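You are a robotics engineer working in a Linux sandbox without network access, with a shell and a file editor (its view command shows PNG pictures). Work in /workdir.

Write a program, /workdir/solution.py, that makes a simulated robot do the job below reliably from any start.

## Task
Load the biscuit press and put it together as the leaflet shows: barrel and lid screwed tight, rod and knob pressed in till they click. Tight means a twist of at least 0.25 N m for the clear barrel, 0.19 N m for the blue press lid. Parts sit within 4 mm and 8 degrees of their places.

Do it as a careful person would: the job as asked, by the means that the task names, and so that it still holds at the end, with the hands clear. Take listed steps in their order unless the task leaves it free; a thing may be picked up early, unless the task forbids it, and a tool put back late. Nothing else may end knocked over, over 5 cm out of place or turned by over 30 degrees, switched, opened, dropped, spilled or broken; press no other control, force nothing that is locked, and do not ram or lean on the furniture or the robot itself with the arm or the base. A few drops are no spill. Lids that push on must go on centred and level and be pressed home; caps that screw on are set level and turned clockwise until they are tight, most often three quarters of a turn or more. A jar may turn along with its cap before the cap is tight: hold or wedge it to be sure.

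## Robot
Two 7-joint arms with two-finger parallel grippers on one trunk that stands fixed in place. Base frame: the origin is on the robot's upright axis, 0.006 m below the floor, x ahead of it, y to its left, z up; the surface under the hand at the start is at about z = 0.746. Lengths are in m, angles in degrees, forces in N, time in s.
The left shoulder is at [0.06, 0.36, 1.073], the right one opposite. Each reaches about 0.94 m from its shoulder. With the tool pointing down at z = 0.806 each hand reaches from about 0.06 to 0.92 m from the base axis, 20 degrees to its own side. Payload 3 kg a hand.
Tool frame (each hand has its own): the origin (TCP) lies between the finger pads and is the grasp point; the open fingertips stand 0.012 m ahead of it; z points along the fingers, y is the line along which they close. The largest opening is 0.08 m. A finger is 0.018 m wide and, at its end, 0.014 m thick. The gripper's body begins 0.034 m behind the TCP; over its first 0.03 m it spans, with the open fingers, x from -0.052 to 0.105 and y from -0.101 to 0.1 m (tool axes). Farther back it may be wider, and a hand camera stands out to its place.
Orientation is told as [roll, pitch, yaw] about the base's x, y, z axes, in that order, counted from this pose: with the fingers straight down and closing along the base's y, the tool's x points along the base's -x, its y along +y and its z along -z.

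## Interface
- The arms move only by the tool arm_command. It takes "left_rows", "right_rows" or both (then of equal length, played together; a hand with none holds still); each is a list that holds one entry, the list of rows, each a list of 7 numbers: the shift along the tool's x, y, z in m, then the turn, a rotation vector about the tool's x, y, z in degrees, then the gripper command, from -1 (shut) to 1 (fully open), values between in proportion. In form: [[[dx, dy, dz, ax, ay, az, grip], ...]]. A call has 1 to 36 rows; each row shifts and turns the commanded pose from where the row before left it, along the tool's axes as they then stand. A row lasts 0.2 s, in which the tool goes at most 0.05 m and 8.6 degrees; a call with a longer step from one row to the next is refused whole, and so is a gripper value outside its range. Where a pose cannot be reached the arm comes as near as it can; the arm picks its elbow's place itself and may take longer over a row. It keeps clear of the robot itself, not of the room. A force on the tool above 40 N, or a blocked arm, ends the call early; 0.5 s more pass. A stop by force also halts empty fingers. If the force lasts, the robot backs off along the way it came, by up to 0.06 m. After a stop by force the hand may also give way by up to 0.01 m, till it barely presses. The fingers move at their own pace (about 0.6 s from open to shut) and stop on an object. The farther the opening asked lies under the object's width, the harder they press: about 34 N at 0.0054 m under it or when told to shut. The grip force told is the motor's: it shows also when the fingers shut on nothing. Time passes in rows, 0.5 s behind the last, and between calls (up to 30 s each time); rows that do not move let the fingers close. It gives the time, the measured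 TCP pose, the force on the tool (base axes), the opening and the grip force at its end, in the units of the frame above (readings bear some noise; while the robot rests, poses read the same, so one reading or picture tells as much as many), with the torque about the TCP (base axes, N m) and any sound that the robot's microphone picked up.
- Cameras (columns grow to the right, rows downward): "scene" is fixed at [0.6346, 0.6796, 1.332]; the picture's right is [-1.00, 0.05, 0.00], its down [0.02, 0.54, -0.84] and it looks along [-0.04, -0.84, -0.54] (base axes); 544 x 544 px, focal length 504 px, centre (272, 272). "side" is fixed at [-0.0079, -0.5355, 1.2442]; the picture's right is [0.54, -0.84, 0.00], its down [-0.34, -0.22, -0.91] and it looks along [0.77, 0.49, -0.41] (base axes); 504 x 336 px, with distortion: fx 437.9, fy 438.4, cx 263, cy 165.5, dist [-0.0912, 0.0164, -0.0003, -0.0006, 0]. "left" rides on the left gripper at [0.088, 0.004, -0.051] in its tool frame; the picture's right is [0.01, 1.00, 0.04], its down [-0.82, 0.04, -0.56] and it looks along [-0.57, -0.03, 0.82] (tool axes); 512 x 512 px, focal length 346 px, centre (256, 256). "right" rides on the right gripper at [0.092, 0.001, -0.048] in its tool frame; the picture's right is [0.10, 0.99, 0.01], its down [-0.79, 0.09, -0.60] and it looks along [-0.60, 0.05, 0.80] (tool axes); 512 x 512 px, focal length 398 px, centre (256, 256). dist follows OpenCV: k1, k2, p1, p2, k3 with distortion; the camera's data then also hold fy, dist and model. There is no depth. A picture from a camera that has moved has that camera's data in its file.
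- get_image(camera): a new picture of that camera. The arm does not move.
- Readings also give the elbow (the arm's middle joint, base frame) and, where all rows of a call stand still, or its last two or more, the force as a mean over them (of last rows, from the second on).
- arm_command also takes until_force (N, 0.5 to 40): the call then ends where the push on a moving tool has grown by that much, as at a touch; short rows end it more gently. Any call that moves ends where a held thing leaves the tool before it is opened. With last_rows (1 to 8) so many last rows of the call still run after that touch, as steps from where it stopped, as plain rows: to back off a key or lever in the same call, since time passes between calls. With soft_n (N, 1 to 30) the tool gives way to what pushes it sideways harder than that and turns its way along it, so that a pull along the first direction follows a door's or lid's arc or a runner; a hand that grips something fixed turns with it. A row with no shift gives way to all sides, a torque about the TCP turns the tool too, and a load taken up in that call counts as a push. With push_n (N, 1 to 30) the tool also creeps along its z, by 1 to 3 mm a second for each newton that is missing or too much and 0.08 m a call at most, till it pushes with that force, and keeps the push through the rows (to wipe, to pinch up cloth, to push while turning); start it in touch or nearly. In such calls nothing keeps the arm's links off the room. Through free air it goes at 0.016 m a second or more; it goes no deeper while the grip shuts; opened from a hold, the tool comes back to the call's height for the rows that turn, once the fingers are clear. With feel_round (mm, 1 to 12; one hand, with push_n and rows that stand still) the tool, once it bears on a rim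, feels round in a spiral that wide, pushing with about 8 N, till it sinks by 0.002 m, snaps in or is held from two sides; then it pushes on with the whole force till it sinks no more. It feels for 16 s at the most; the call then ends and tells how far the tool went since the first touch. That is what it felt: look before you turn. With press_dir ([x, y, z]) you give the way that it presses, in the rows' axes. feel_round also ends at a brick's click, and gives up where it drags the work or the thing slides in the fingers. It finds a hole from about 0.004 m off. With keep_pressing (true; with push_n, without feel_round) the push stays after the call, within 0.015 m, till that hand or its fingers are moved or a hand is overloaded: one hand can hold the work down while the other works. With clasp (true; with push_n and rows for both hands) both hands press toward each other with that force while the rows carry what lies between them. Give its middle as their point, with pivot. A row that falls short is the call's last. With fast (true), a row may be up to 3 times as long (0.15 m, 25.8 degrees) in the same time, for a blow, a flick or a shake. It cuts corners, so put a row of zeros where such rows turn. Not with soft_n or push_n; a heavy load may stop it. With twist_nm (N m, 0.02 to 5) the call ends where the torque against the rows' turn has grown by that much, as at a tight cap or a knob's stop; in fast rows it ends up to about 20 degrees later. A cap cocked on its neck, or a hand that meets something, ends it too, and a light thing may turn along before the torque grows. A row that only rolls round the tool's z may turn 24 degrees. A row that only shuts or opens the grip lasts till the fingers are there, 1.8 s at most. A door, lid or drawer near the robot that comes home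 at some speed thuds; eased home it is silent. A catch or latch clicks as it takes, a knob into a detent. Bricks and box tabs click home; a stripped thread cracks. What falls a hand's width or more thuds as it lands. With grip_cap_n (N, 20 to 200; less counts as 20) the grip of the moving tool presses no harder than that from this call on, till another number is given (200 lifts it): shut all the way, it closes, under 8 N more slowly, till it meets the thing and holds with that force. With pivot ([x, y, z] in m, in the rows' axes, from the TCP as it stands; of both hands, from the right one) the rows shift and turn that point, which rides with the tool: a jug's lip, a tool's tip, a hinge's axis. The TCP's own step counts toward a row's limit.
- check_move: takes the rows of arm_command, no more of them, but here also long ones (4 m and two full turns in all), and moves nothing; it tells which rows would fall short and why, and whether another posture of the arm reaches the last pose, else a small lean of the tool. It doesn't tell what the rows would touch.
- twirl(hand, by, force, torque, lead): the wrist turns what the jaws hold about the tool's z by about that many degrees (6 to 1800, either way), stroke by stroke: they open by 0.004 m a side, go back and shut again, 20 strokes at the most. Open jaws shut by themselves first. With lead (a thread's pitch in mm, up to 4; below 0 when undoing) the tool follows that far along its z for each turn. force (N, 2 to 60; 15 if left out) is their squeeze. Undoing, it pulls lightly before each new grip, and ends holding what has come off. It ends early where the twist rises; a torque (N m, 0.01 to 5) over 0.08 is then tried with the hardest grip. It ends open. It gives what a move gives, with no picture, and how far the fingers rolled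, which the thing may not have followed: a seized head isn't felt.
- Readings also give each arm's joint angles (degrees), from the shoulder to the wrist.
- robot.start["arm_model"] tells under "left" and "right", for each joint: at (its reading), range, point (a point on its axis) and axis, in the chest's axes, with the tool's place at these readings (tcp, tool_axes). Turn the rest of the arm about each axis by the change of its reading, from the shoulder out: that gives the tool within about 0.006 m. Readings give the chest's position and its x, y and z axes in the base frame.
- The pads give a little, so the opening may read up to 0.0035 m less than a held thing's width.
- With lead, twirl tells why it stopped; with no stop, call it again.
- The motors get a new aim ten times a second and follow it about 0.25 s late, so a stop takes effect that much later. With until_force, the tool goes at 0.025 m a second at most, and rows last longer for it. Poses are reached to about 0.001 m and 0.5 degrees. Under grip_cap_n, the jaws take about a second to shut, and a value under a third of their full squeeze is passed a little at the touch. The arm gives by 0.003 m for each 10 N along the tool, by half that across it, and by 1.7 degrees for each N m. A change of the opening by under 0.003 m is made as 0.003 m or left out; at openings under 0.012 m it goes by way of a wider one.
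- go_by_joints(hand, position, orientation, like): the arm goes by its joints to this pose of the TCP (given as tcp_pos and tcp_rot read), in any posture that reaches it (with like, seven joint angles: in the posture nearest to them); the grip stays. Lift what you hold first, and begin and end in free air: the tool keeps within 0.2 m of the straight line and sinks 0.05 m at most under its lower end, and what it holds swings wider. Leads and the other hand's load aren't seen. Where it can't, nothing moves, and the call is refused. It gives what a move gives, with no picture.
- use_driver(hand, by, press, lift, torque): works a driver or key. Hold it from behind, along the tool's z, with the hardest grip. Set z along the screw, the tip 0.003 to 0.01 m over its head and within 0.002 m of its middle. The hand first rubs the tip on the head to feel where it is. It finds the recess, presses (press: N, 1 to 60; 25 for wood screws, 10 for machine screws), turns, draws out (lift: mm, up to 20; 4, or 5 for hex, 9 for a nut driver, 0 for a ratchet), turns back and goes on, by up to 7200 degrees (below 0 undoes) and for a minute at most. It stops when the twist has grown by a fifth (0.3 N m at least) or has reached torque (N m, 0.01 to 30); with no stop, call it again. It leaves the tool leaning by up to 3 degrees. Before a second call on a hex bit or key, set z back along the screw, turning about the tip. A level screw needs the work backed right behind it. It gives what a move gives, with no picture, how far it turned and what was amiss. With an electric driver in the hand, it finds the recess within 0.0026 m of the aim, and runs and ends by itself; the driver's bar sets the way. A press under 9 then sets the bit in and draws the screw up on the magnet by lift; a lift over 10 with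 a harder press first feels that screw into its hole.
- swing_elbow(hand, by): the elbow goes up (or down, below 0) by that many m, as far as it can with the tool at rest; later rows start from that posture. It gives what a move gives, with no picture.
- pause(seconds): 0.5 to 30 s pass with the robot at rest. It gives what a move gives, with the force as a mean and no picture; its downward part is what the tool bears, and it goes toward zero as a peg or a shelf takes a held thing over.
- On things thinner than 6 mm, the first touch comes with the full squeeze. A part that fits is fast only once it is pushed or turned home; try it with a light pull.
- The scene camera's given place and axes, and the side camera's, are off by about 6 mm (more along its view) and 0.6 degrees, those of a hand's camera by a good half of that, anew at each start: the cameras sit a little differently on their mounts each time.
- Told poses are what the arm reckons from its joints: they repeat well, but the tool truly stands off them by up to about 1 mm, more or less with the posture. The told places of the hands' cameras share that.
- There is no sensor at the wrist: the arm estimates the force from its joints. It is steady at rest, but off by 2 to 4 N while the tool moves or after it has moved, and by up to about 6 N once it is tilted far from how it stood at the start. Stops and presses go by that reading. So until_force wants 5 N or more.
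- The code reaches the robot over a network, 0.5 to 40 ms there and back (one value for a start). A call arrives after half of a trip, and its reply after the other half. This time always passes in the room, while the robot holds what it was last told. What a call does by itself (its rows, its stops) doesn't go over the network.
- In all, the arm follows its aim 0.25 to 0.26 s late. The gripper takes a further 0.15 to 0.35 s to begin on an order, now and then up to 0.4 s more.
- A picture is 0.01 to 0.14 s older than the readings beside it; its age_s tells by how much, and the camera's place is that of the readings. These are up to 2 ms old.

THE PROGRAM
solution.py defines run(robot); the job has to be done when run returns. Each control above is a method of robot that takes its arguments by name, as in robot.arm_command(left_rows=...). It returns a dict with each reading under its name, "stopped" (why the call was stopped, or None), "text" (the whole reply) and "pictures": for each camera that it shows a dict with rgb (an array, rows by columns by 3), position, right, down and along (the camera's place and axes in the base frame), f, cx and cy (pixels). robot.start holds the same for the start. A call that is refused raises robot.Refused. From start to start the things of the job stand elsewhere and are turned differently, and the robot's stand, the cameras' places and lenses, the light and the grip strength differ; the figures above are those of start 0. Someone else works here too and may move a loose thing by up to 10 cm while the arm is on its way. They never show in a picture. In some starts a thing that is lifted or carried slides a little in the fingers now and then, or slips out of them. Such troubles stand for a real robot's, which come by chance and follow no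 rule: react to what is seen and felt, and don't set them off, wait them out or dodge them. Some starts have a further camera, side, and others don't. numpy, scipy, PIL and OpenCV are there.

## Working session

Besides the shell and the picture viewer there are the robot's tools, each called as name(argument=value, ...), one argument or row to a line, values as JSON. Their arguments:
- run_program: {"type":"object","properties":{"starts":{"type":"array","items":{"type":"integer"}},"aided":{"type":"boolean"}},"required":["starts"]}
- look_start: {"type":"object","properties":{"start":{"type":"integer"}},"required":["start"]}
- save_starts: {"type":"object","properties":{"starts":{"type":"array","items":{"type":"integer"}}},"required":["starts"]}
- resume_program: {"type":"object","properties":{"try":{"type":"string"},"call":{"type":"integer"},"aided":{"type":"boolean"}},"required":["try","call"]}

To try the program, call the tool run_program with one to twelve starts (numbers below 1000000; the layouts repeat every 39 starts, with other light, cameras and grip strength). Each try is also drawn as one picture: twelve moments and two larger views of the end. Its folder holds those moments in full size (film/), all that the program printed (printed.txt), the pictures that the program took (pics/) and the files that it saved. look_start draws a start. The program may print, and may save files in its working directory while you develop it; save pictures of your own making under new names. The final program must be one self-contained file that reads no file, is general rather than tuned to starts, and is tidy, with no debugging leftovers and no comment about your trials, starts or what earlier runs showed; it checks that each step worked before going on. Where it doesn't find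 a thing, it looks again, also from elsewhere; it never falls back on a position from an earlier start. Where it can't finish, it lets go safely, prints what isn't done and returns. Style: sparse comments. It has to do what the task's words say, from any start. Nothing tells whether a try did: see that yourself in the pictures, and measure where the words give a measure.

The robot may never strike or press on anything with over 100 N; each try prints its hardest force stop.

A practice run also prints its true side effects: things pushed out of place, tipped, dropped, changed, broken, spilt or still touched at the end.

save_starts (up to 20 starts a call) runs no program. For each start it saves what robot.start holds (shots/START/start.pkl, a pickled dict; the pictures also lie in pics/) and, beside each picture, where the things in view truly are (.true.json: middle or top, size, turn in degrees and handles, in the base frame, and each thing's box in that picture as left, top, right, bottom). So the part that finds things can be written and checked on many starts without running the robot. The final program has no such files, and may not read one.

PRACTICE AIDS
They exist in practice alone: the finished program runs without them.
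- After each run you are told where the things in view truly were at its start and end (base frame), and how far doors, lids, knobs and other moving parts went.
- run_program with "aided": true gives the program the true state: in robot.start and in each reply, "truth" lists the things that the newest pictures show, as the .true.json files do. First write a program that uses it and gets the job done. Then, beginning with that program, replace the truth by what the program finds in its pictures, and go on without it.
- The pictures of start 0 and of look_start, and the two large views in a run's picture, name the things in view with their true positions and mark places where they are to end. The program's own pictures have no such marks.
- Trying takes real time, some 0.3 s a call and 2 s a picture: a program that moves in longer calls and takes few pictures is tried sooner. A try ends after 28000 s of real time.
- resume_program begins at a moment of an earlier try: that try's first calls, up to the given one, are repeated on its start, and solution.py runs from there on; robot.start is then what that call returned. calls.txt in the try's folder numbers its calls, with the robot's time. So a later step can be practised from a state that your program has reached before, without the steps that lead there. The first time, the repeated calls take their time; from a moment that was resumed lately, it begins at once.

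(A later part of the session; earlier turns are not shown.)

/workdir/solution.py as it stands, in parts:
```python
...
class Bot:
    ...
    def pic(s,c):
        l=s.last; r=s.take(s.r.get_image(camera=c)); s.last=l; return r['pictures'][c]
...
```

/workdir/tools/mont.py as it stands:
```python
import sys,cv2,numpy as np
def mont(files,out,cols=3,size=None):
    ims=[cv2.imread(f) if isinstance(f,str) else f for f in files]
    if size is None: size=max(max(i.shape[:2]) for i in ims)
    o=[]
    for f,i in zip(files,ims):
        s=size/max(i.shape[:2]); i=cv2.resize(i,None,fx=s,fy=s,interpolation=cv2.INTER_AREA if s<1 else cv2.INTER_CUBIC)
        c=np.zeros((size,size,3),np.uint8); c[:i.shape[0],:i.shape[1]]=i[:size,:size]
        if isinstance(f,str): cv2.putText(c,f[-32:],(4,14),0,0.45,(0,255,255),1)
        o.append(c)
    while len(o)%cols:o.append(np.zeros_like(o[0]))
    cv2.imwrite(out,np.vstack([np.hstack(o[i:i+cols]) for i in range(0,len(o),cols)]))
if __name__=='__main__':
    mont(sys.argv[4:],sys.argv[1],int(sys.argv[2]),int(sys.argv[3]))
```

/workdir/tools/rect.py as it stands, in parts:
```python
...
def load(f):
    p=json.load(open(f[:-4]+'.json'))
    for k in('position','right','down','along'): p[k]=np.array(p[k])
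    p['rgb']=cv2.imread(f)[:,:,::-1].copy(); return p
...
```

run_program(
  starts=[0,1,2,3,4,5],
  aided=true,
)

```text
start 0: the program ran to its end; ended at 9 s after 12 calls; force stops 0; side effects: none; picture: runs/019_start0/film.png
truly, at the start (base frame, m): press foot middle [0.837, -0.073, 0.759], turned 126.0 degrees; star disc middle [0.672, 0.126, 0.78], turned -92.0 degrees; chilled dough log middle [0.625, 0.199, 0.788], turned 14.0 degrees; white piston middle [0.602, -0.104, 0.761], turned -39.0 degrees; red dosing collar middle [0.576, -0.241, 0.756], turned 161.0 degrees; black cross handle middle [0.694, -0.328, 0.755], turned 127.0 degrees; clear barrel middle [0.809, 0.103, 0.771], turned -104.0 degrees; piston rod middle [0.67, 0.048, 0.798], turned 32.0 degrees; blue press lid middle [0.715, -0.112, 0.76], turned -169.0 degrees; blue end knob middle [0.785, 0.021, 0.756], turned -138.0 degrees; parts holder middle [0.669, 0.089, 0.762], turned -89.0 degrees; biscuit chimney middle [0.725, 0.382, 0.765], turned -118.0 degrees
truly, at the end (base frame, m): press foot middle [0.837, -0.073, 0.759], turned 126.0 degrees; star disc middle [0.672, 0.126, 0.78], turned -92.0 degrees; chilled dough log middle [0.625, 0.199, 0.788], turned 14.0 degrees; white piston middle [0.602, -0.104, 0.761], turned -39.0 degrees; red dosing collar middle [0.576, -0.241, 0.756], turned 161.0 degrees; black cross handle middle [0.694, -0.328, 0.755], turned 127.0 degrees; clear barrel middle [0.809, 0.103, 0.771], turned -104.0 degrees; piston rod middle [0.67, 0.048, 0.798], turned 32.0 degrees; blue press lid middle [0.715, -0.112, 0.76], turned -169.0 degrees; blue end knob middle [0.785, 0.021, 0.756], turned -138.0 degrees; biscuit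 chimney middle [0.725, 0.382, 0.765], turned -118.0 degrees; parts holder middle [0.669, 0.089, 0.762], turned -89.0 degrees
 l 2.2 [0.6495, 0.3498, 1.087] [0.1, 20.9, 0.0] F [-0.8, -1.1, 0.0] [0.14, 0.24, 0.05] w 0.08 0.1 {'right hand out of reach, approached as far as the arm can': 'row 5 (row 5: the arm is stretched; short by 0.024 m and 4.0 degrees)'}
 r 2.2 [0.6943, -0.1448, 1.0771] [0.1, 27.4, -0.1] F [1.6, -2.1, 2.8] [0.29, 0.09, -0.19] w 0.08 0.0 {'right hand out of reach, approached as far as the arm can': 'row 5 (row 5: the arm is stretched; short by 0.024 m and 4.0 degrees)'}
 l 4.7 [0.6485, 0.079, 1.0866] [0.2, 21.0, 0.0] F [-0.1, 0.1, -0.4] [-0.02, 0.09, -0.05] w 0.08 0.1 
 r 4.7 [0.6936, -0.4145, 1.0769] [0.0, 27.6, 0.0] F [1.9, -2.3, 2.9] [0.22, 0.08, -0.09] w 0.08 0.0 
 l 6.8 [0.4205, 0.0793, 1.0599] [0.0, 13.7, -0.3] F [0.7, -0.5, 1.5] [-0.05, 0.26, 0.02] w 0.08 0.1 
 r 6.8 [0.4639, -0.4141, 1.0668] [0.0, 20.7, 0.1] F [1.1, -1.6, 2.0] [0.26, -0.06, -0.22] w 0.08 0.0 
 l 9.2 [0.4208, 0.3499, 1.0602] [0.0, 13.8, -0.3] F [0.8, 0.3, 0.0] [-0.02, 0.35, 0.16] w 0.08 0.1 
 r 9.2 [0.4646, -0.1446, 1.0664] [0.0, 20.8, 0.1] F [3.1, -1.8, 1.5] [0.24, 0.22, -0.18] w 0.08 0.1

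start 1: the program ran to its end; ended at 10 s after 12 calls; force stops 0; side effects: none; picture: runs/019_start1/film.png
truly, at the start (base frame, m): press foot middle [0.855, -0.236, 0.76], turned -73.0 degrees; star disc middle [0.687, 0.157, 0.781], turned 72.0 degrees; chilled dough log middle [0.844, 0.167, 0.789], turned -127.0 degrees; white piston middle [0.82, 0.043, 0.761], turned 68.0 degrees; red dosing collar middle [0.718, -0.143, 0.756], turned -142.0 degrees; black cross handle middle [0.836, -0.069, 0.755], turned -65.0 degrees; clear barrel middle [0.583, -0.084, 0.772], turned 178.0 degrees; piston rod middle [0.641, 0.096, 0.799], turned 121.0 degrees; blue press lid middle [0.631, -0.238, 0.76], turned 27.0 degrees; blue end knob middle [0.739, -0.39, 0.757], turned -56.0 degrees; parts holder middle [0.668, 0.129, 0.763], turned -130.0 degrees; red lollipop middle [0.811, 0.261, 0.784], turned -132.0 degrees; biscuit fence middle [0.782, 0.312, 0.77], turned -132.0 degrees; biscuit tree middle [0.856, 0.31, 0.785], turned -132.0 degrees; biscuit chimney middle [0.695, 0.373, 0.766], turned -96.0 degrees; biscuit rack middle [0.834, 0.327, 0.755], turned -132.0 degrees
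truly, at the end (base frame, m): press foot middle [0.855, -0.236, 0.76], turned -73.0 degrees; star disc middle [0.687, 0.157, 0.781], turned 72.0 degrees; chilled dough log middle [0.844, 0.167, 0.789], turned -127.0 degrees; white piston middle [0.82, 0.043, 0.761], turned 68.0 degrees; red dosing collar middle [0.718, -0.143, 0.756], turned -142.0 degrees; black cross handle middle [0.836, -0.069, 0.755], turned -65.0 degrees; clear barrel middle [0.583, -0.084, 0.772], turned 178.0 degrees; piston rod middle [0.641, 0.096, 0.799], turned 121.0 degrees; blue press lid middle [0.631, -0.238, 0.76], turned 27.0 degrees; blue end knob middle [0.739, -0.39, 0.757], turned -56.0 degrees; biscuit chimney middle [0.695, 0.373, 0.766], turned -96.0 degrees; parts holder middle [0.668, 0.129, 0.763], turned -130.0 degrees; biscuit fence middle [0.782, 0.312, 0.77], turned -132.0 degrees
 l 2.9 [0.7153, 0.3529, 1.083] [0.0, 22.7, 0.0] F [-0.9, 2.7, 0.5] [-0.52, -0.17, 0.01] w 0.08 0.0 {'right hand out of reach, approached as far as the arm can': 'row 6 (row 6: the arm is stretched; short by 0.02 m and 2.0 degrees)'}
 r 2.9 [0.7096, -0.1474, 1.0746] [0.0, 24.1, -0.1] F [-0.3, -0.5, 0.6] [-0.07, 0.08, -0.01] w 0.08 0.1 {'right hand out of reach, approached as far as the arm can': 'row 6 (row 6: the arm is stretched; short by 0.02 m and 2.0 degrees)'}
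 l 5.0 [0.7136, 0.1504, 1.0825] [0.0, 22.6, 0.0] F [-0.5, 2.3, 0.1] [-0.23, -0.14, 0.06] w 0.08 0.1 {'left hand out of reach, approached as far as the arm can': 'row 6 (row 6: the arm is stretched; short by 0.03 m and 0.0 degrees)'}
 r 5.0 [0.7098, -0.3795, 1.0744] [0.0, 24.1, -0.1] F [1.6, 1.3, 1.2] [-0.14, 0.09, 0.1] w 0.08 0.0 {'left hand out of reach, approached as far as the arm can': 'row 6 (row 6: the arm is stretched; short by 0.03 m and 0.0 degrees)'}
 l 7.6 [0.4831, 0.1504, 1.0749] [0.2, 15.8, 0.2] F [-0.5, 1.1, 0.0] [-0.18, 0.02, 0.07] w 0.08 0.1 
 r 7.6 [0.4803, -0.379, 1.074] [-0.1, 17.0, -0.1] F [1.1, -0.7, 1.0] [0.01, 0.14, -0.06] w 0.08 0.1 
 l 9.9 [0.4829, 0.4211, 1.075] [0.2, 15.8, 0.2] F [0.9, -0.2, 0.3] [-0.06, 0.11, -0.06] w 0.08 0.0 
 r 9.9 [0.4803, -0.109, 1.0749] [-0.1, 17.0, -0.1] F [0.5, 0.4, 2.7] [-0.09, 0.04, 0.07] w 0.08 0.0

start 2: the program ran to its end; ended at 11 s after 12 calls; force stops 0; side effects: none; picture: runs/019_start2/film.png
truly, at the start (base frame, m): press foot middle [0.746, -0.151, 0.75], turned -111.0 degrees; star disc middle [0.6, 0.161, 0.77], turned -140.0 degrees; chilled dough log middle [0.607, -0.114, 0.777], turned -112.0 degrees; white piston middle [0.509, -0.228, 0.752], turned -111.0 degrees; red dosing collar middle [0.832, -0.24, 0.747], turned -167.0 degrees; black cross handle middle [0.868, -0.137, 0.746], turned 78.0 degrees; clear barrel middle [0.657, 0.021, 0.761], turned -112.0 degrees; piston rod middle [0.57, 0.098, 0.786], turned -56.0 degrees; blue press lid middle [0.528, -0.008, 0.751], turned -149.0 degrees; blue end knob middle [0.56, -0.067, 0.748], turned 18.0 degrees; parts holder middle [0.588, 0.132, 0.753], turned -117.0 degrees; red lollipop middle [0.804,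 0.243, 0.777], turned -123.0 degrees; biscuit fence middle [0.766, 0.291, 0.763], turned -123.0 degrees; biscuit tree middle [0.842, 0.302, 0.778], turned -123.0 degrees; biscuit rack middle [0.817, 0.316, 0.747], turned -123.0 degrees
truly, at the end (base frame, m): press foot middle [0.746, -0.151, 0.75], turned -111.0 degrees; star disc middle [0.6, 0.161, 0.77], turned -140.0 degrees; chilled dough log middle [0.607, -0.114, 0.777], turned -112.0 degrees; white piston middle [0.509, -0.228, 0.752], turned -111.0 degrees; red dosing collar middle [0.832, -0.24, 0.747], turned -167.0 degrees; black cross handle middle [0.868, -0.137, 0.746], turned 78.0 degrees; clear barrel middle [0.657, 0.021, 0.761], turned -112.0 degrees; piston rod middle [0.57, 0.098, 0.786], turned -56.0 degrees; blue press lid middle [0.528, -0.008, 0.751], turned -149.0 degrees; blue end knob middle [0.56, -0.067, 0.748], turned 18.0 degrees; biscuit chimney middle [0.666, 0.409, 0.756], turned -99.0 degrees; parts holder middle [0.588, 0.132, 0.753], turned -117.0 degrees; biscuit fence middle [0.766, 0.291, 0.763], turned -123.0 degrees
 l 2.4 [0.7034, 0.3561, 1.0845] [0.2, 21.0, -0.1] F [0.5, -1.1, 0.7] [0.12, -0.26, -0.03] w 0.08 0.0 {'right hand out of reach, approached as far as the arm can': 'row 6 (row 6: the arm is stretched; short by 0.029 m and 4.0 degrees)'}
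 r 2.4 [0.6984, -0.15, 1.0737] [0.3, 27.0, -0.1] F [-0.6, -0.6, 0.8] [-0.07, 0.03, -0.07] w 0.08 0.1 {'right hand out of reach, approached as far as the arm can': 'row 6 (row 6: the arm is stretched; short by 0.029 m and 4.0 degrees)'}
 l 5.2 [0.702, 0.0976, 1.0837] [-0.1, 21.1, 0.0] F [0.1, -0.2, 0.8] [0.06, -0.16, -0.05] w 0.08 0.1 {'left hand out of reach, approached as far as the arm can': 'row 7 (row 7: the arm is stretched; short by 0.01 m and 0.0 degrees)'}
 r 5.2 [0.6987, -0.4186, 1.0746] [0.2, 27.2, -0.1] F [-0.8, 0.3, 0.3] [-0.1, -0.01, -0.05] w 0.08 0.1 {'left hand out of reach, approached as far as the arm can': 'row 7 (row 7: the arm is stretched; short by 0.01 m and 0.0 degrees)'}
 l 8.7 [0.4722, 0.0961, 1.077] [-0.1, 14.1, 0.0] F [0.1, 1.6, -0.1] [-0.16, -0.03, -0.08] w 0.08 0.0 
 r 8.7 [0.4689, -0.4194, 1.0662] [0.0, 20.3, 0.0] F [0.1, 1.1, -0.6] [-0.06, 0.18, 0.04] w 0.08 0.0 
 l 11.0 [0.4718, 0.3663, 1.0762] [-0.1, 14.1, 0.0] F [0.0, 0.4, 0.5] [-0.13, -0.16, -0.14] w 0.08 0.0 
 r 11.0 [0.4687, -0.1496, 1.0659] [0.0, 20.3, 0.0] F [-0.4, 0.3, 0.2] [-0.06, 0.01, 0.06] w 0.08 0.0

start 3: the program ran to its end; ended at 12 s after 12 calls; force stops 0; side effects: none; picture: runs/019_start3/film.png
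truly, at the start (base frame, m): press foot middle [0.621, -0.217, 0.745], turned 121.0 degrees; star disc middle [0.575, 0.117, 0.765], turned -75.0 degrees; chilled dough log middle [0.73, 0.012, 0.773], turned 56.0 degrees; white piston middle [0.614, -0.074, 0.746], turned 52.0 degrees; red dosing collar middle [0.835, -0.232, 0.741], turned 62.0 degrees; black cross handle middle [0.836, 0.127, 0.74], turned 117.0 degrees; clear barrel middle [0.72, 0.244, 0.756], turned 30.0 degrees; piston rod middle [0.565, 0.049, 0.783], turned -146.0 degrees; blue press lid middle [0.816, 0.008, 0.745], turned 155.0 degrees; blue end knob middle [0.807, -0.333, 0.742], turned -18.0 degrees; parts holder middle [0.571, 0.09, 0.748], turned -99.0 degrees; biscuit fence middle [0.887, 0.315, 0.755], turned -77.0 degrees; red lollipop middle [0.946, 0.309, 0.769], turned -77.0 degrees
truly, at the end (base frame, m): press foot middle [0.621, -0.217, 0.745], turned 121.0 degrees; star disc middle [0.575, 0.117, 0.765], turned -75.0 degrees; chilled dough log middle [0.73, 0.012, 0.773], turned 56.0 degrees; white piston middle [0.614, -0.074, 0.746], turned 52.0 degrees; red dosing collar middle [0.835, -0.232, 0.741], turned 62.0 degrees; black cross handle middle [0.836, 0.127, 0.74], turned 117.0 degrees; clear barrel middle [0.72, 0.244, 0.756], turned 30.0 degrees; piston rod middle [0.565, 0.049, 0.783], turned -146.0 degrees; blue press lid middle [0.816, 0.008, 0.745], turned 155.0 degrees; blue end knob middle [0.807, -0.333, 0.742], turned -18.0 degrees; parts holder middle [0.571, 0.09, 0.748], turned -99.0 degrees
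 r 2.8 [0.6998, -0.1429, 1.0829] [0.0, 25.7, 0.0] F [-0.3, 0.1, -1.0] [-0.02, -0.21, 0.14] w 0.08 0.0 {'right hand out of reach, approached as far as the arm can': 'row 7 (row 7: the arm is stretched; short by 0.023 m and 2.0 degrees)'}
 l 5.2 [0.704, 0.2802, 1.0866] [0.0, 31.0, 0.0] F [0.8, 1.5, -2.3] [-0.05, 0.23, 0.03] w 0.08 0.1 {'left hand out of reach, approached as far as the arm can': 'row 4 (row 4: the arm is stretched; short by 0.029 m and 0.0 degrees)'}
 r 5.2 [0.6995, -0.2971, 1.0829] [0.0, 25.7, 0.0] F [-0.8, -0.2, 1.6] [-0.09, -0.3, 0.08] w 0.08 0.0 {'left hand out of reach, approached as far as the arm can': 'row 4 (row 4: the arm is stretched; short by 0.029 m and 0.0 degrees)'}
 l 8.6 [0.4741, 0.2789, 1.0924] [-0.1, 24.1, -0.1] F [0.0, 1.4, -2.1] [-0.11, 0.08, 0.18] w 0.08 0.2 
 r 8.6 [0.4689, -0.2974, 1.0819] [0.0, 18.7, 0.0] F [-0.9, -1.0, 0.2] [0.0, -0.19, 0.02] w 0.08 0.0 
 l 11.6 [0.4751, 0.5482, 1.0926] [0.1, 23.9, 0.1] F [-0.3, 1.6, -2.7] [-0.18, 0.08, 0.04] w 0.08 0.2 
 r 11.6 [0.4694, -0.027, 1.0823] [0.0, 18.7, -0.1] F [-0.1, 0.6, 1.1] [-0.04, -0.07, 0.17] w 0.08 0.0

start 4: the program ran to its end; ended at 9 s after 12 calls; force stops 0; side effects: none; picture: runs/019_start4/film.png
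truly, at the start (base frame, m): press foot middle [0.624, -0.004, 0.744], turned -52.0 degrees; star disc middle [0.648, 0.161, 0.765], turned 80.0 degrees; chilled dough log middle [0.723, -0.02, 0.772], turned -152.0 degrees; white piston middle [0.805, -0.073, 0.746], turned -26.0 degrees; red dosing collar middle [0.652, -0.173, 0.74], turned 143.0 degrees; black cross handle middle [0.791, -0.197, 0.739], turned 103.0 degrees; clear barrel middle [0.769, 0.066, 0.756], turned -115.0 degrees; piston rod middle [0.645, 0.091, 0.783], turned -122.0 degrees; blue press lid middle [0.497, -0.12, 0.745], turned -4.0 degrees; blue end knob middle [0.819, 0.012, 0.741], turned -142.0 degrees; parts holder middle [0.647, 0.132, 0.747], turned -93.0 degrees; biscuit chimney middle [0.739, 0.466, 0.749], turned -116.0 degrees; biscuit fence middle [0.882, 0.295, 0.755], turned -76.0 degrees; biscuit fence middle [0.858, 0.389, 0.755], turned -76.0 degrees
truly, at the end (base frame, m): press foot middle [0.624, -0.004, 0.744], turned -52.0 degrees; star disc middle [0.648, 0.161, 0.765], turned 80.0 degrees; chilled dough log middle [0.723, -0.02, 0.772], turned -152.0 degrees; white piston middle [0.805, -0.073, 0.746], turned -26.0 degrees; red dosing collar middle [0.652, -0.173, 0.74], turned 143.0 degrees; black cross handle middle [0.791, -0.197, 0.739], turned 103.0 degrees; clear barrel middle [0.769, 0.066, 0.756], turned -115.0 degrees; piston rod middle [0.645, 0.091, 0.783], turned -122.0 degrees; blue press lid middle [0.497, -0.12, 0.745], turned -4.0 degrees; blue end knob middle [0.819, 0.012, 0.741], turned -142.0 degrees; parts holder middle [0.647, 0.132, 0.747], turned -93.0 degrees; biscuit chimney middle [0.739, 0.466, 0.749], turned -116.0 degrees
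 r 2.0 [0.692, -0.1472, 1.074] [-0.1, 28.8, 0.0] F [0.0, -0.8, 0.3] [0.19, 0.03, -0.11] w 0.08 0.0 {'right hand out of reach, approached as far as the arm can': 'row 5 (row 5: the arm is stretched; short by 0.021 m and 4.0 degrees)'}
 l 4.0 [0.7215, 0.2283, 1.0868] [0.1, 24.6, -0.1] F [1.2, -1.3, -1.3] [0.24, 0.26, -0.1] w 0.08 0.0 {'left hand out of reach, approached as far as the arm can': 'row 5 (row 5: the arm is stretched; short by 0.02 m and 0.0 degrees)'}
 r 4.0 [0.6917, -0.3409, 1.074] [0.0, 28.7, 0.0] F [-0.2, -0.5, 0.7] [0.24, -0.08, 0.05] w 0.08 0.0 {'left hand out of reach, approached as far as the arm can': 'row 5 (row 5: the arm is stretched; short by 0.02 m and 0.0 degrees)'}
 l 6.8 [0.4904, 0.2285, 1.0947] [0.0, 17.8, 0.1] F [0.2, -0.7, 0.7] [0.28, 0.1, -0.16] w 0.08 0.1 
 r 6.8 [0.4627, -0.3404, 1.0656] [0.0, 21.9, -0.1] F [-0.5, -0.6, 0.3] [0.03, 0.0, 0.06] w 0.08 0.1 
 l 9.1 [0.4903, 0.4989, 1.0949] [0.1, 17.8, 0.2] F [-0.8, -0.5, 0.2] [0.13, -0.14, -0.2] w 0.08 0.1 
 r 9.1 [0.4625, -0.0695, 1.0667] [-0.1, 21.9, -0.1] F [-0.7, -1.9, 0.6] [0.27, -0.13, -0.36] w 0.08 0.0

start 5: the program crashed; ended at 0 s after 1 calls; force stops 0; side effects: none; picture: runs/019_start5/film.png
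truly, at the start (base frame, m): press foot middle [0.695, 0.199, 0.752], turned -175.0 degrees; star disc middle [0.725, 0.111, 0.771], turned -100.0 degrees; chilled dough log middle [0.561, 0.213, 0.778], turned 69.0 degrees; white piston middle [0.642, 0.016, 0.754], turned -113.0 degrees; red dosing collar middle [0.628, -0.073, 0.749], turned 178.0 degrees; black cross handle middle [0.787, -0.052, 0.748], turned -58.0 degrees; clear barrel middle [0.689, -0.111, 0.763], turned 104.0 degrees; piston rod middle [0.741, 0.046, 0.787], turned 173.0 degrees; blue press lid middle [0.669, -0.38, 0.753], turned 85.0 degrees; blue end knob middle [0.637, -0.029, 0.75], turned -76.0 degrees; biscuit fence middle [0.744, 0.3, 0.764], turned -90.0 degrees; biscuit chimney middle [0.673, 0.366, 0.758], turned -97.0 degrees; red lollipop middle [0.801, 0.281, 0.779], turned -90.0 degrees; biscuit fence middle [0.744, 0.395, 0.764], turned -90.0 degrees; biscuit tree middle [0.801, 0.35, 0.78], turned -90.0 degrees; parts holder middle [0.731, 0.082, 0.755], turned -74.0 degrees
truly, at the end (base frame, m): press foot middle [0.695, 0.199, 0.752], turned -175.0 degrees; star disc middle [0.725, 0.111, 0.771], turned -100.0 degrees; chilled dough log middle [0.561, 0.213, 0.778], turned 69.0 degrees; white piston middle [0.642, 0.016, 0.754], turned -113.0 degrees; red dosing collar middle [0.628, -0.073, 0.749], turned 178.0 degrees; black cross handle middle [0.787, -0.052, 0.748], turned -58.0 degrees; clear barrel middle [0.689, -0.111, 0.763], turned 104.0 degrees; piston rod middle [0.741, 0.046, 0.787], turned 173.0 degrees; blue press lid middle [0.669, -0.38, 0.753], turned 85.0 degrees; blue end knob middle [0.637, -0.029, 0.75], turned -76.0 degrees; biscuit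 fence middle [0.744, 0.3, 0.764], turned -90.0 degrees; biscuit chimney middle [0.673, 0.366, 0.758], turned -97.0 degrees; red lollipop middle [0.801, 0.281, 0.779], turned -90.0 degrees; biscuit fence middle [0.744, 0.395, 0.764], turned -90.0 degrees; biscuit tree middle [0.801, 0.35, 0.78], turned -90.0 degrees; parts holder middle [0.731, 0.082, 0.755], turned -74.0 degrees
Traceback (most recent call last):
  File "solution.py", line 61, in run
    both({'left':view('left',[x,yl,1.17],lean,0),'right':view('right',[x,yr,1.17],lean,0)})
    ~~~~^^^^^^^^^^^^^^^^^^^^^^^^^^^^^^^^^^^^^^^^^^^^^^^^^^^^^^^^^^^^^^^^^^^^^^^^^^^^^^^^^^^
  File "solution.py", line 57, in both
    b.take(robot.arm_command(**{h+'_rows':[rs[h]] for h in H}))
           ~~~~~~~~~~~~~~~~~^^^^^^^^^^^^^^^^^^^^^^^^^^^^^^^^^^
Refused: 1.0025 is not a number from -1 to 1
```

```bash
cd /workdir; ls runs/019_start1/ runs/019_start1/pics; ls -ld --time-style=full-iso runs/019*/survey.pkl
```

```text
runs/019_start1/:
calls.txt
film
film.png
pics
printed.txt
solution.py
survey.pkl

runs/019_start1/pics:
000_left.json
000_left.png
000_right.json
000_right.png
000_scene.json
000_scene.png
000_side.json
000_side.png
002_left.json
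002_left.png
003_right.json
003_right.png
006_left.json
006_left.png
007_right.json
007_right.png
009_left.json
009_left.png
010_right.json
010_right.png
012_left.json
012_left.png
013_right.json
013_right.png
-rw-r--r-- 1 agent agent 6468 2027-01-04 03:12:52.414867364 +0000 runs/019_start0/survey.pkl
-rw-r--r-- 1 agent agent 6464 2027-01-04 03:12:40.196057899 +0000 runs/019_start1/survey.pkl
-rw-r--r-- 1 agent agent 6600 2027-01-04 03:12:42.296397081 +0000 runs/019_start2/survey.pkl
-rw-r--r-- 1 agent agent 6445 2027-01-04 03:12:42.274210525 +0000 runs/019_start3/survey.pkl
-rw-r--r-- 1 agent agent 6445 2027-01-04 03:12:50.762867294 +0000 runs/019_start4/survey.pkl
```

```bash
cd /workdir; python3 tools/mont.py /tmp/m.png 4 480 runs/019_start1/pics/0{02,03,06,07,09,10,12,13}_*t.png runs/019_start2/pics/0{06,03,09,13}_*t.png
```

```text
(no output)
```

View /tmp/m.png

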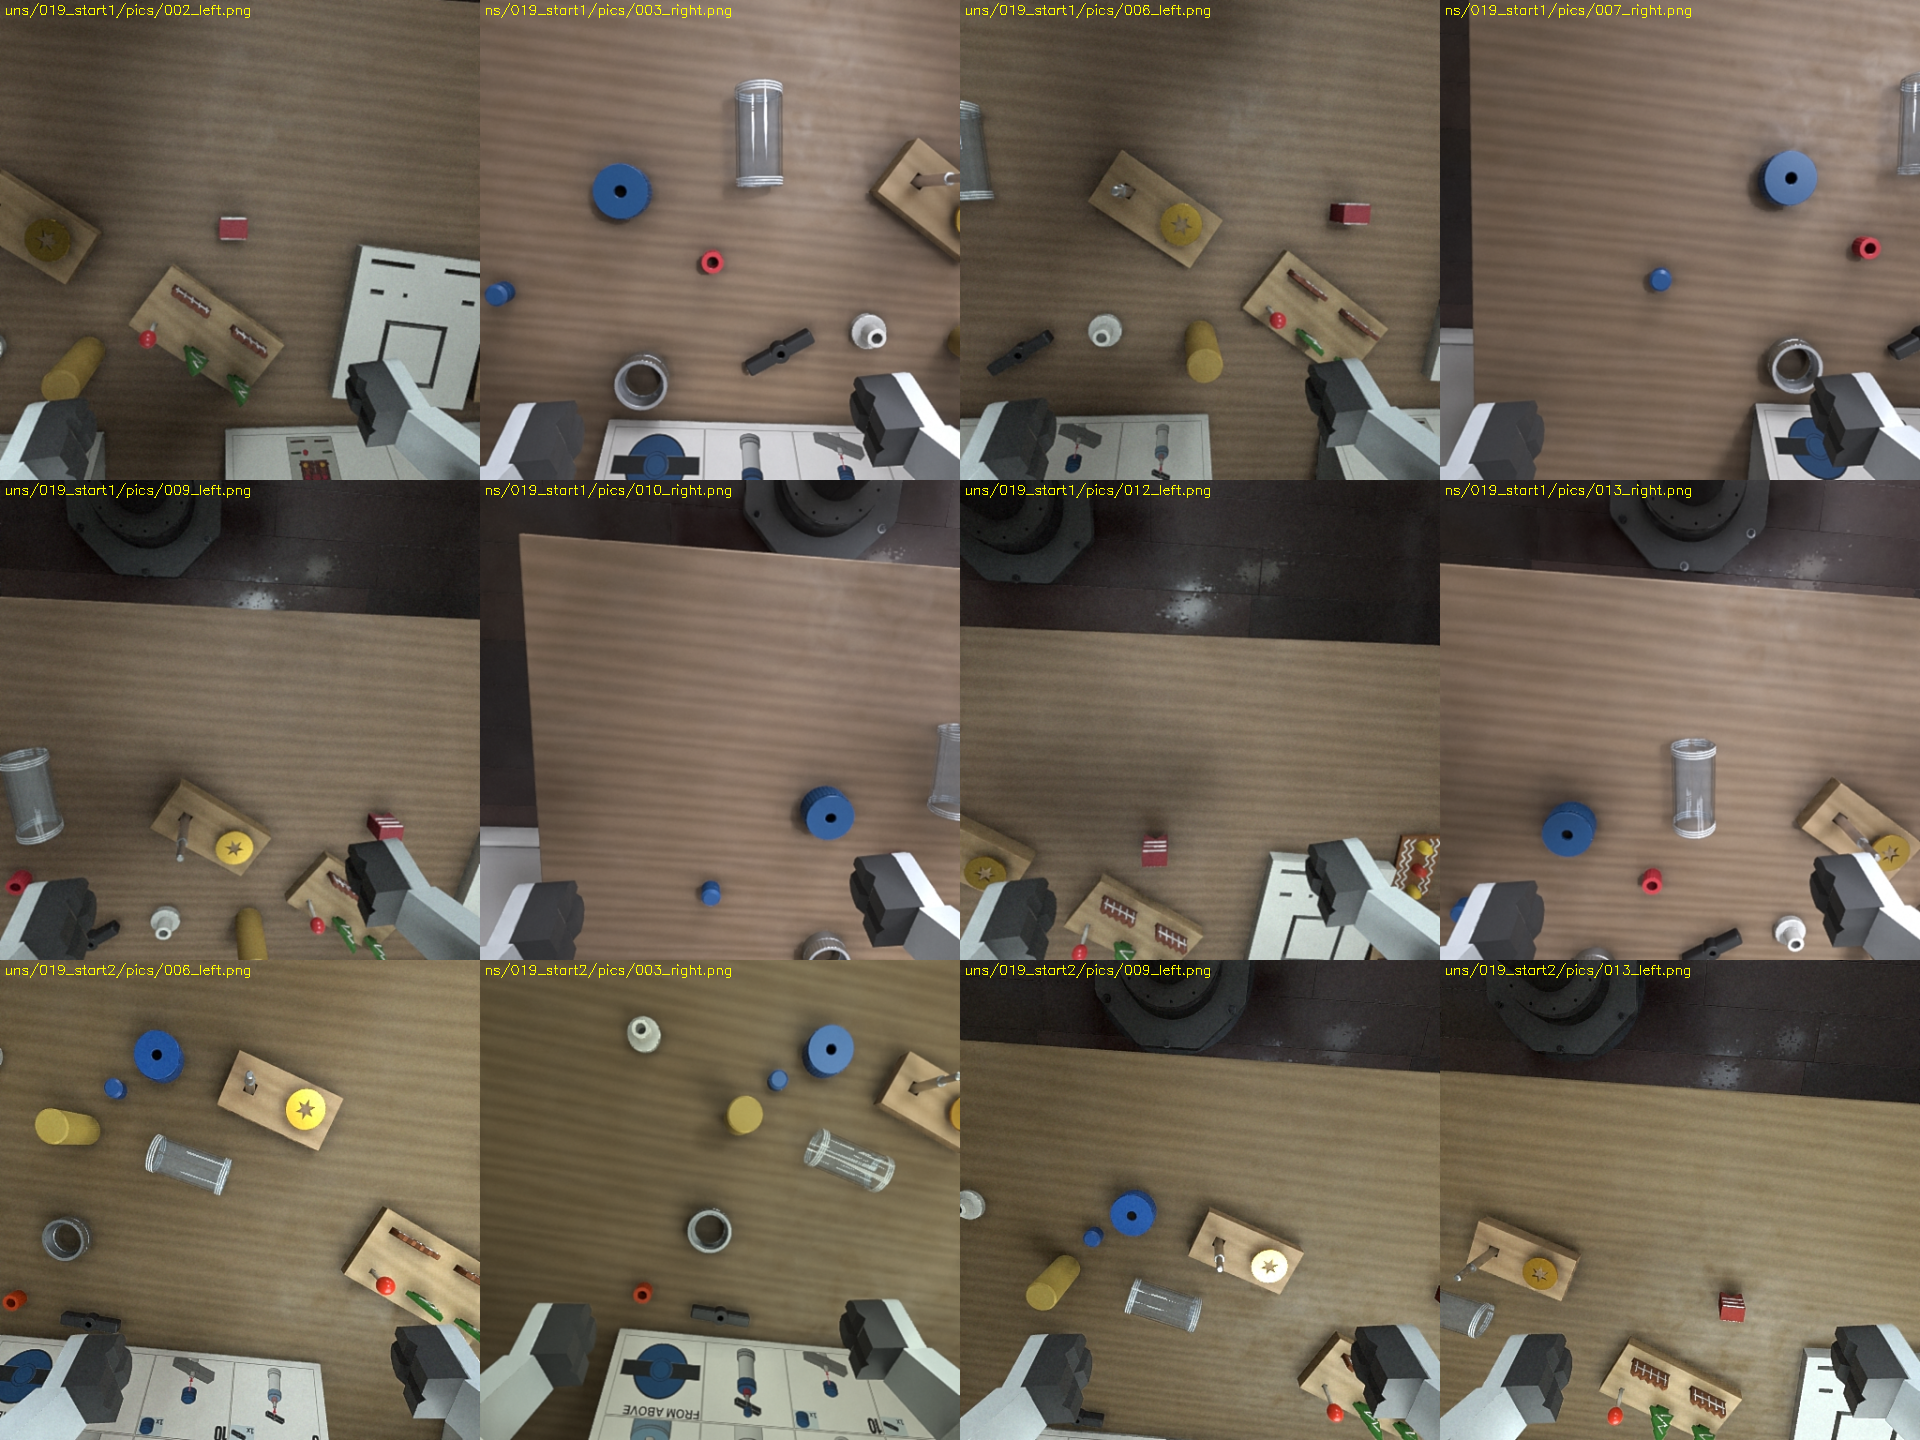

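```bash
cd /workdir
cat > dev/core.py <<'EOF'
"""Loads and assembles the biscuit press with two arms, guided by the hand cameras."""
import cv2
import numpy as np
from scipy import ndimage
from scipy.spatial.transform import Rotation

X, Y, Z = np.eye(3)
OPEN = 0.08


class Trouble(Exception):
    """A step did not work out."""


# Poses are 4 x 4 matrices in the base frame; angles are in degrees.

def unit(v):
    return v / np.maximum(np.linalg.norm(v, axis=-1, keepdims=True), 1e-12)


def shift(v):
    pose = np.eye(4)
    pose[:3, 3] = v
    return pose


def turn(vector, about=(0, 0, 0)):
    pose = np.eye(4)
    pose[:3, :3] = cv2.Rodrigues(np.radians(np.array(vector, float)))[0]
    pose[:3, 3] = about - pose[:3, :3] @ about
    return pose


def apply(pose, points):
    return points @ pose[:3, :3].T + pose[:3, 3]


def between(a, b):
    """Shift and rotation vector that lead from pose a to pose b, in a's axes."""
    step = np.linalg.solve(a, b)
    return step[:3, 3], Rotation.from_matrix(step[:3, :3]).as_rotvec(degrees=True)


def tool_pose(point, yaw=0, tilt=0):
    """Fingers down and closing level. A positive tilt raises the camera's side."""
    return shift(point) @ turn(Z * yaw) @ turn(Y * (180 + tilt))


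def subdivide(start, goals, step, swing):
    path = []
    for goal in goals:
        travel = goal[:3, 3] - start[:3, 3]
        spin = between(start, goal)[1]
        count = int(max(np.linalg.norm(travel) / step, np.linalg.norm(spin) / swing) - 1e-6) + 1
        path += [shift(travel * i / count) @ start @ turn(spin * i / count) for i in range(1, count + 1)]
        start = goal
    return path


class Chain:
    """Kinematics of one arm, for many postures at once."""

    REST = np.array([0, 0, 0, 120, 0, 60, 0.0])

    def __init__(self, model, start):
        chest = shift(start["chest position"])
        chest[:3, :3] = np.transpose(start["chest axes"])
        tool = shift(model["tcp"])
        tool[:3, :3] = np.transpose(model["tool_axes"])
        self.tool = chest @ tool
        self.points = apply(chest, np.array(model["point"]))
        self.axes = unit(np.array(model["axis"]) @ chest[:3, :3].T)
        self.at = np.array(model["at"])
        self.low, self.high = np.transpose(model["range"])

    def forward(self, joints):
        pose = np.tile(np.eye(4), (len(joints), 1, 1))
        points, axes = [], []
        for point, axis, angle in zip(self.points, self.axes, np.radians(joints - self.at).T):
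            points.append(pose[:, :3, :3] @ point + pose[:, :3, 3])
            axes.append(pose[:, :3, :3] @ axis)
            link = np.tile(np.eye(4), (len(joints), 1, 1))
            link[:, :3, :3] = Rotation.from_rotvec(angle[:, None] * axis).as_matrix()
            link[:, :3, 3] = point - link[:, :3, :3] @ point
            pose = pose @ link
        return pose @ self.tool, np.stack(points, 1), np.stack(axes, 1)

    def solve(self, goals, seed=None, rounds=40):
        """Joint angles for each goal, and whether it is reached with room to spare."""
        goals = np.reshape(goals, (-1, 4, 4))
        joints = np.broadcast_to(self.REST if seed is None else seed, (len(goals), 7)).copy()
        low = np.maximum(self.low + 8, [-999, -999, -999, 45, -999, -999, -999])
        for i in range(rounds):
            tool, points, axes = self.forward(joints)
            spin = Rotation.from_matrix(goals[:, :3, :3] @ tool[:, :3, :3].transpose(0, 2, 1)).as_rotvec()
            error = np.hstack([goals[:, :3, 3] - tool[:, :3, 3], 0.2 * spin])
            rates = np.concatenate([np.cross(axes, tool[:, None, :3, 3] - points), 0.2 * axes], 2)
            jacobian = rates.transpose(0, 2, 1)
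            relax = np.radians(self.REST - joints)[..., None] * (0.15 if i < rounds - 6 else 0)
            relax[:, 6] *= 0.1
            step = relax + rates @ np.linalg.solve(jacobian @ rates + 2e-4 * np.eye(6),
                                                   error[..., None] - jacobian @ relax)
            step = np.degrees(step[..., 0])
            step /= np.maximum(1, np.abs(step).max(1, keepdims=True) / 20)
            joints = np.clip(joints + step, low, self.high - 8)
        return joints, np.linalg.norm(error, axis=1) < 5e-4


class Arm:
    def __init__(self, rig, side):
        self.rig, self.side = rig, side
        self.sign = 1 if side == "left" else -1
        self.chain = Chain(rig.reply["arm_model"][side], rig.reply)
        self.aim = self.pose
        self.opening = OPEN

    def reading(self, name):
        return np.array(self.rig.reply[f"{self.side}_{name}"])

    @property
    def pose(self):
        roll, pitch, yaw = self.reading("tcp_rot")
        return shift(self.reading("tcp_pos")) @ turn(Z * yaw) @ turn(Y * pitch) @ turn(X * roll) @ turn(Y * 180)

    @property
    def width(self):
        return float(self.reading("gripper_width"))

    def rows(self, path):
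        grip = min(1.0, 2 * self.opening / OPEN - 1)
        return [[*map(float, np.concatenate(between(a, b))), float(grip)] for a, b in zip([self.aim, *path], path)]

    def follow(self, path, **options):
        """Plays one row per pose; returns False if the arm stopped early."""
        for i in range(0, len(path), 36):
            piece = path[i:i + 36]
            reply = self.rig.call("arm_command", **{f"{self.side}_rows": [self.rows(piece)]}, **options)
            cut = reply["stopped"] or any("out of reach" in key for key in reply)
            self.aim = self.pose if cut or "push_n" in options else piece[-1]
            if cut:
                return False
        return True

    def move(self, *goals, step=0.045, swing=8.4, **options):
        return self.follow(subdivide(self.aim, goals, step, swing), **options)

    def nudge(self, vector, **options):
        return self.move(shift(vector) @ self.aim, **options)

    def jaws(self, opening):
        self.opening = opening
        self.follow([self.aim])
        return self.width


class Rig:
    def __init__(self, robot):
        self.robot, self.reply = robot, robot.start
        self.sounds = []
        self.left, self.right = Arm(self, "left"), Arm(self, "right")

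    def call(self, control, **arguments):
        self.reply = getattr(self.robot, control)(**arguments)
        self.sounds.append(str(self.reply.get("heard")))
        return self.reply
EOF
cat > dev/dbg.py <<'EOF'


import pickle
T = {}
def take(r):
    for t in r.get('truth', []): T[t['name'].split()[-1] if t['name'] != 'chilled dough log' else 'dough'] = t
    return r
def show(a, t=''):
    l = a.rig.reply; h = a.side
    ex = {k[:60]: str(v)[:(45 if 'changed by as much' in str(v) else 260)] for k, v in l.items() if not k.startswith(('stopped in', 'left_', 'right_', 'chest', 'truth', 'pictures', 'text', 'left joints', 'right joints', 'arm_model')) and k != 't' and v is not None}
    print(t, h[0], l['t'], l[h + '_tcp_pos'], l[h + '_tcp_rot'], 'F', l[h + '_force'], l[h + '_torque'], 'w', l[h + '_gripper_width'], l[h + '_finger_force'], ex or '')
def tr(*ns):
    for n in ns: t = T[n]; print('   T', n, t['centre'], t['yaw'], t['tilt'], t['foot_top_z'])
def C(n): return np.array(T[n]['centre'])
def top(n): return np.array([*T[n]['centre'][:2], T[n]['foot_top_z'][1]])
def resume(robot):
    take(robot.start)
    if 'left_tcp_pos' not in robot.start: robot.start.update(robot.pause(seconds=.5))
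    if 'arm_model' not in robot.start: robot.start['arm_model'] = MODEL
    r = Rig(robot)
    for a in (r.left, r.right): a.opening = a.width if a.reading('finger_force') < 3 else 0
    r.pic = lambda c: take(robot.get_image(camera=c))['pictures'][c]
    return r
EOF
python3 -c "
import pickle
print('MODEL =',pickle.load(open('shots/16/start.pkl','rb'))['arm_model'])" >> dev/dbg.py
cat dev/core.py dev/dbg.py > /tmp/t.py; cat >> /tmp/t.py <<'EOF'
import time
np.set_printoptions(precision=0,suppress=True,linewidth=200)
s=pickle.load(open('shots/16/start.pkl','rb'))
for h,sg in(('right',-1),):
    ch=Chain(s['arm_model'][h],s)
    for x in (.42,.5,.58):
      for tilt in (87,):
        ys=np.arange(-150,-40,15)
        t=time.time(); q,ok=ch.solve([tool_pose([x,0,.86],y,tilt) for y in ys]); 
        for y,a,o,p in zip(ys,q,ok,ch.forward(q)[1]): print(x,tilt,y,a,o,p[3]*1e3,p[4]*1e3)
    print(time.time()-t)
    t=time.time(); q,ok=ch.solve([tool_pose([x,0,.86],y,tilt) for y in np.arange(500)]); print(time.time()-t)
EOF
python3 /tmp/t.py
```

```text
0.42 87 -150 [-41.  80.  59. 152. 156.  83. -67.] False [ 347. -514. 1088.] [ 283. -172.  905.]
0.42 87 -135 [-26.  46.  54. 152. 156.  75. -34.] False [ 324. -414. 1258.] [ 311. -179.  943.]
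0.42 87 -120 [ -1.  28.  32. 150. 149.  75.  -9.] True [ 270. -320. 1320.] [ 331. -182.  957.]
0.42 87 -105 [  0.  28.  27. 146. 128.  72.  -1.] True [ 273. -322. 1318.] [ 369. -196.  959.]
0.42 87 -90 [ -1.  30.  25. 140. 108.  72.   7.] True [ 284. -330. 1308.] [ 409. -202.  958.]
0.42 87 -75 [ -3.  34.  25. 133.  88.  73.  16.] True [ 301. -338. 1292.] [ 449. -202.  955.]
0.42 87 -60 [ -4.  39.  26. 124.  71.  77.  24.] True [ 319. -342. 1271.] [ 491. -193.  951.]
0.42 87 -45 [ -3.  45.  26. 114.  55.  84.  30.] True [ 336. -337. 1246.] [ 532. -175.  947.]
0.5 87 -150 [-39.  74.  62. 142. 156.  73. -59.] False [ 350. -500. 1125.] [ 360. -168.  916.]
0.5 87 -135 [-11.  36.  41. 142. 156.  70. -18.] False [ 303. -351. 1291.] [ 376. -163.  954.]
0.5 87 -120 [  0.  31.  27. 139. 143.  69.  -4.] True [ 287. -322. 1305.] [ 404. -178.  958.]
0.5 87 -105 [ -1.  33.  25. 134. 122.  67.   6.] True [ 296. -331. 1297.] [ 439. -193.  958.]
0.5 87 -90 [ -4.  37.  25. 128. 101.  68.  15.] True [ 310. -343. 1282.] [ 478. -202.  956.]
0.5 87 -75 [ -6.  42.  27. 119.  81.  72.  24.] True [ 327. -353. 1261.] [ 518. -205.  951.]
0.5 87 -60 [ -7.  47.  28. 109.  64.  78.  32.] True [ 344. -355. 1233.] [ 561. -199.  945.]
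0.5 87 -45 [-4. 54. 27. 97. 50. 89. 38.] True [ 360. -344. 1200.] [ 605. -182.  940.]
0.58 87 -150 [-30.  63.  58. 130. 156.  66. -46.] False [ 355. -452. 1178.] [ 434. -158.  931.]
0.58 87 -135 [ -2.  37.  30. 129. 156.  64. -10.] False [ 309. -326. 1282.] [ 448. -154.  957.]
0.58 87 -120 [ -0.  37.  25. 126. 137.  62.   2.] True [ 310. -326. 1280.] [ 476. -173.  959.]
0.58 87 -105 [ -4.  40.  26. 120. 115.  62.  12.] True [ 322. -340. 1267.] [ 509. -190.  957.]
0.58 87 -90 [ -7.  45.  28. 113.  93.  65.  23.] True [ 337. -356. 1246.] [ 546. -202.  952.]
0.58 87 -75 [ -9.  51.  29. 104.  73.  71.  33.] True [ 352. -365. 1218.] [ 586. -208.  945.]
0.58 87 -60 [-8. 57. 29. 92. 57. 81. 41.] True [ 368. -361. 1183.] [ 631. -205.  937.]
0.58 87 -45 [-4. 66. 29. 75. 45. 95. 48.] True [ 380. -341. 1136.] [ 678. -190.  930.]
0.011754512786865234
0.1048588752746582
```

```bash
cd /workdir && cat dev/core.py dev/dbg.py > solution.py; cat >> solution.py <<'EOF'
def run(robot):
    r=resume(robot); L,R=r.left,r.right
    R.move(tool_pose([.45,-.3,1.05],-90,90)); show(R); R.move(tool_pose([.45,-.22,1.07],-90,123)); show(R); print(R.reading('joint angles'))
    out=[]
    for y,t,w in((0,0,.08),(-45,0,.08),(-90,0,.08),(-90,0,0.),(-135,0,.08),(45,0,.08),(90,0,.08),(90,45,.08),(90,85,.08)):
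        L.move(tool_pose([.45,.08-t*.0005,1.0+t*.001],y,t)); L.jaws(w); show(L); print(L.reading('joint angles'), L.chain.solve(L.aim)[0].round())
        out.append((L.pose,R.pose,r.pic('right'),L.reading('joint angles'),r.pic('left')))
    pickle.dump(out,open('hand.pkl','wb'))
EOF
```

```text
(no output)
```

run_program(
  starts=[16],
  aided=true,
)

```text
start 16: the program ran to its end; ended at 32 s after 38 calls; force stops 0; side effects: none; picture: runs/020_start16/film.png
truly, at the start (base frame, m): press foot middle [0.724, 0.113, 0.751], turned -169.0 degrees; star disc middle [0.715, 0.332, 0.771], turned 99.0 degrees; chilled dough log middle [0.577, 0.252, 0.779], turned 159.0 degrees; white piston middle [0.751, -0.004, 0.753], turned 1.0 degrees; red dosing collar middle [0.818, 0.127, 0.748], turned 150.0 degrees; black cross handle middle [0.611, -0.076, 0.746], turned 46.0 degrees; clear barrel middle [0.62, 0.064, 0.763], turned 179.0 degrees; piston rod middle [0.71, 0.259, 0.789], turned 79.0 degrees; blue press lid middle [0.625, -0.228, 0.752], turned -152.0 degrees; blue end knob middle [0.846, 0.197, 0.748], turned 145.0 degrees; parts holder middle [0.711, 0.299, 0.754], turned -92.0 degrees; biscuit chimney middle [0.73, 0.545, 0.757], turned -101.0 degrees
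truly, at the end (base frame, m): press foot middle [0.724, 0.113, 0.751], turned -169.0 degrees; star disc middle [0.715, 0.332, 0.771], turned 99.0 degrees; chilled dough log middle [0.577, 0.252, 0.779], turned 159.0 degrees; white piston middle [0.751, -0.004, 0.753], turned 1.0 degrees; red dosing collar middle [0.818, 0.127, 0.748], turned 150.0 degrees; black cross handle middle [0.611, -0.076, 0.746], turned 46.0 degrees; clear barrel middle [0.62, 0.064, 0.763], turned 179.0 degrees; piston rod middle [0.71, 0.259, 0.789], turned 79.0 degrees; blue press lid middle [0.625, -0.228, 0.752], turned -152.0 degrees; blue end knob middle [0.846, 0.197, 0.748], turned 145.0 degrees
 r 3.5 [0.451, -0.3001, 1.0505] [163.8, 90.0, 73.8] F [1.3, -1.1, -0.1] [-0.07, -0.21, 0.24] w 0.0799 0.1 
 r 4.9 [0.4499, -0.2202, 1.0697] [179.4, 57.2, 89.7] F [1.5, -2.2, 0.5] [-0.18, -0.23, 0.23] w 0.0799 0.1 
[-10.9  14.2  -1.5 146.1  90.7 125.3  23.2]
 l 7.1 [0.4498, 0.0801, 0.9999] [0.0, 0.0, -0.1] F [-2.0, -0.4, 0.5] [-0.06, -0.11, 0.04] w 0.0799 0.1 
[ 16.4  -6.6  19.2 137.2   2.9  49.1  33.5] [[ 18.  -7.  18. 137.   3.  49.  34.]]
 l 9.8 [0.4499, 0.0802, 1.0001] [-0.1, 0.0, -45.1] F [-1.3, -0.5, -0.7] [0.01, -0.06, 0.07] w 0.0799 0.1 
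[ 19.   -6.5  16.6 137.1   2.5  49.2 -11.3] [[ 18.  -7.  17. 137.   3.  49. -11.]]
 l 12.3 [0.45, 0.0803, 1.0002] [-0.1, 0.1, -89.8] F [-2.0, -0.4, -1.7] [-0.13, -0.21, 0.07] w 0.0799 0.0 
[ 21.4  -6.4  14.1 137.    2.   49.3 -55.7] [[ 18.  -7.  17. 137.   3.  49. -56.]]
 l 14.7 [0.4499, 0.0803, 1.0002] [-0.1, 0.1, -89.8] F [-1.9, -0.5, -1.6] [-0.11, -0.18, 0.07] w 0.0 30.8 
[ 21.5  -6.4  14.1 137.    2.   49.3 -55.7] [[ 18.  -7.  17. 137.   3.  49. -56.]]
 l 18.2 [0.45, 0.0802, 0.9999] [-0.1, 0.1, -134.9] F [-2.2, 1.0, -0.6] [-0.31, -0.21, 0.05] w 0.0795 0.1 
[  23.9   -6.3   11.7  137.     1.5   49.2 -100.4] [[  19.   -7.   17.  137.    3.   49. -101.]]
 l 24.0 [0.45, 0.0803, 0.9998] [0.0, -0.1, 44.8] F [0.3, 0.0, 0.0] [-0.16, 0.09, 0.1] w 0.0795 0.0 
[ 13.7  -6.7  21.8 137.2   3.1  49.   78.1] [[ 17.  -7.  18. 137.   3.  49.  79.]]
 l 26.8 [0.4499, 0.0801, 1.0002] [0.0, -0.2, 89.9] F [-1.3, 1.0, -0.6] [-0.25, -0.13, 0.03] w 0.0795 0.1 
[-17.1 -10.1  52.2 136.9  10.2  49.9 118. ] [[  8.  -7.  28. 137.   4.  49. 111.]]
 l 29.4 [0.45, 0.0574, 1.0448] [0.0, 45.1, 90.2] F [-0.4, -0.8, -1.2] [-0.21, -0.06, -0.01] w 0.0795 0.1 
[ -2.6 -15.3  30.5 143.6  70.2  49.8  69.8] [[ 19. -13.  11. 144.  66.  45.  72.]]
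 l 31.7 [0.4501, 0.0378, 1.0849] [-1.4, 85.0, 88.7] F [0.3, -1.8, 0.0] [-0.16, -0.08, -0.02] w 0.0795 0.0 
[ -0.6  -9.3  20.1 146.6 103.2  75.6  41.8] [[ 14.  -9.   6. 146. 102.  74.  41.]]
```

```bash
cd /workdir && cat > /tmp/h.py <<'EOF'
import sys,pickle,numpy as np,cv2
sys.path.insert(0,'tools'); from rect import *; from mont import mont
o=pickle.load(open('runs/020_start16/hand.pkl','rb'))
mont([x[2]['rgb'][:,:,::-1] for x in o],'/tmp/m.png',3,600)
EOF
python3 /tmp/h.py
```

```text
(no output)
```

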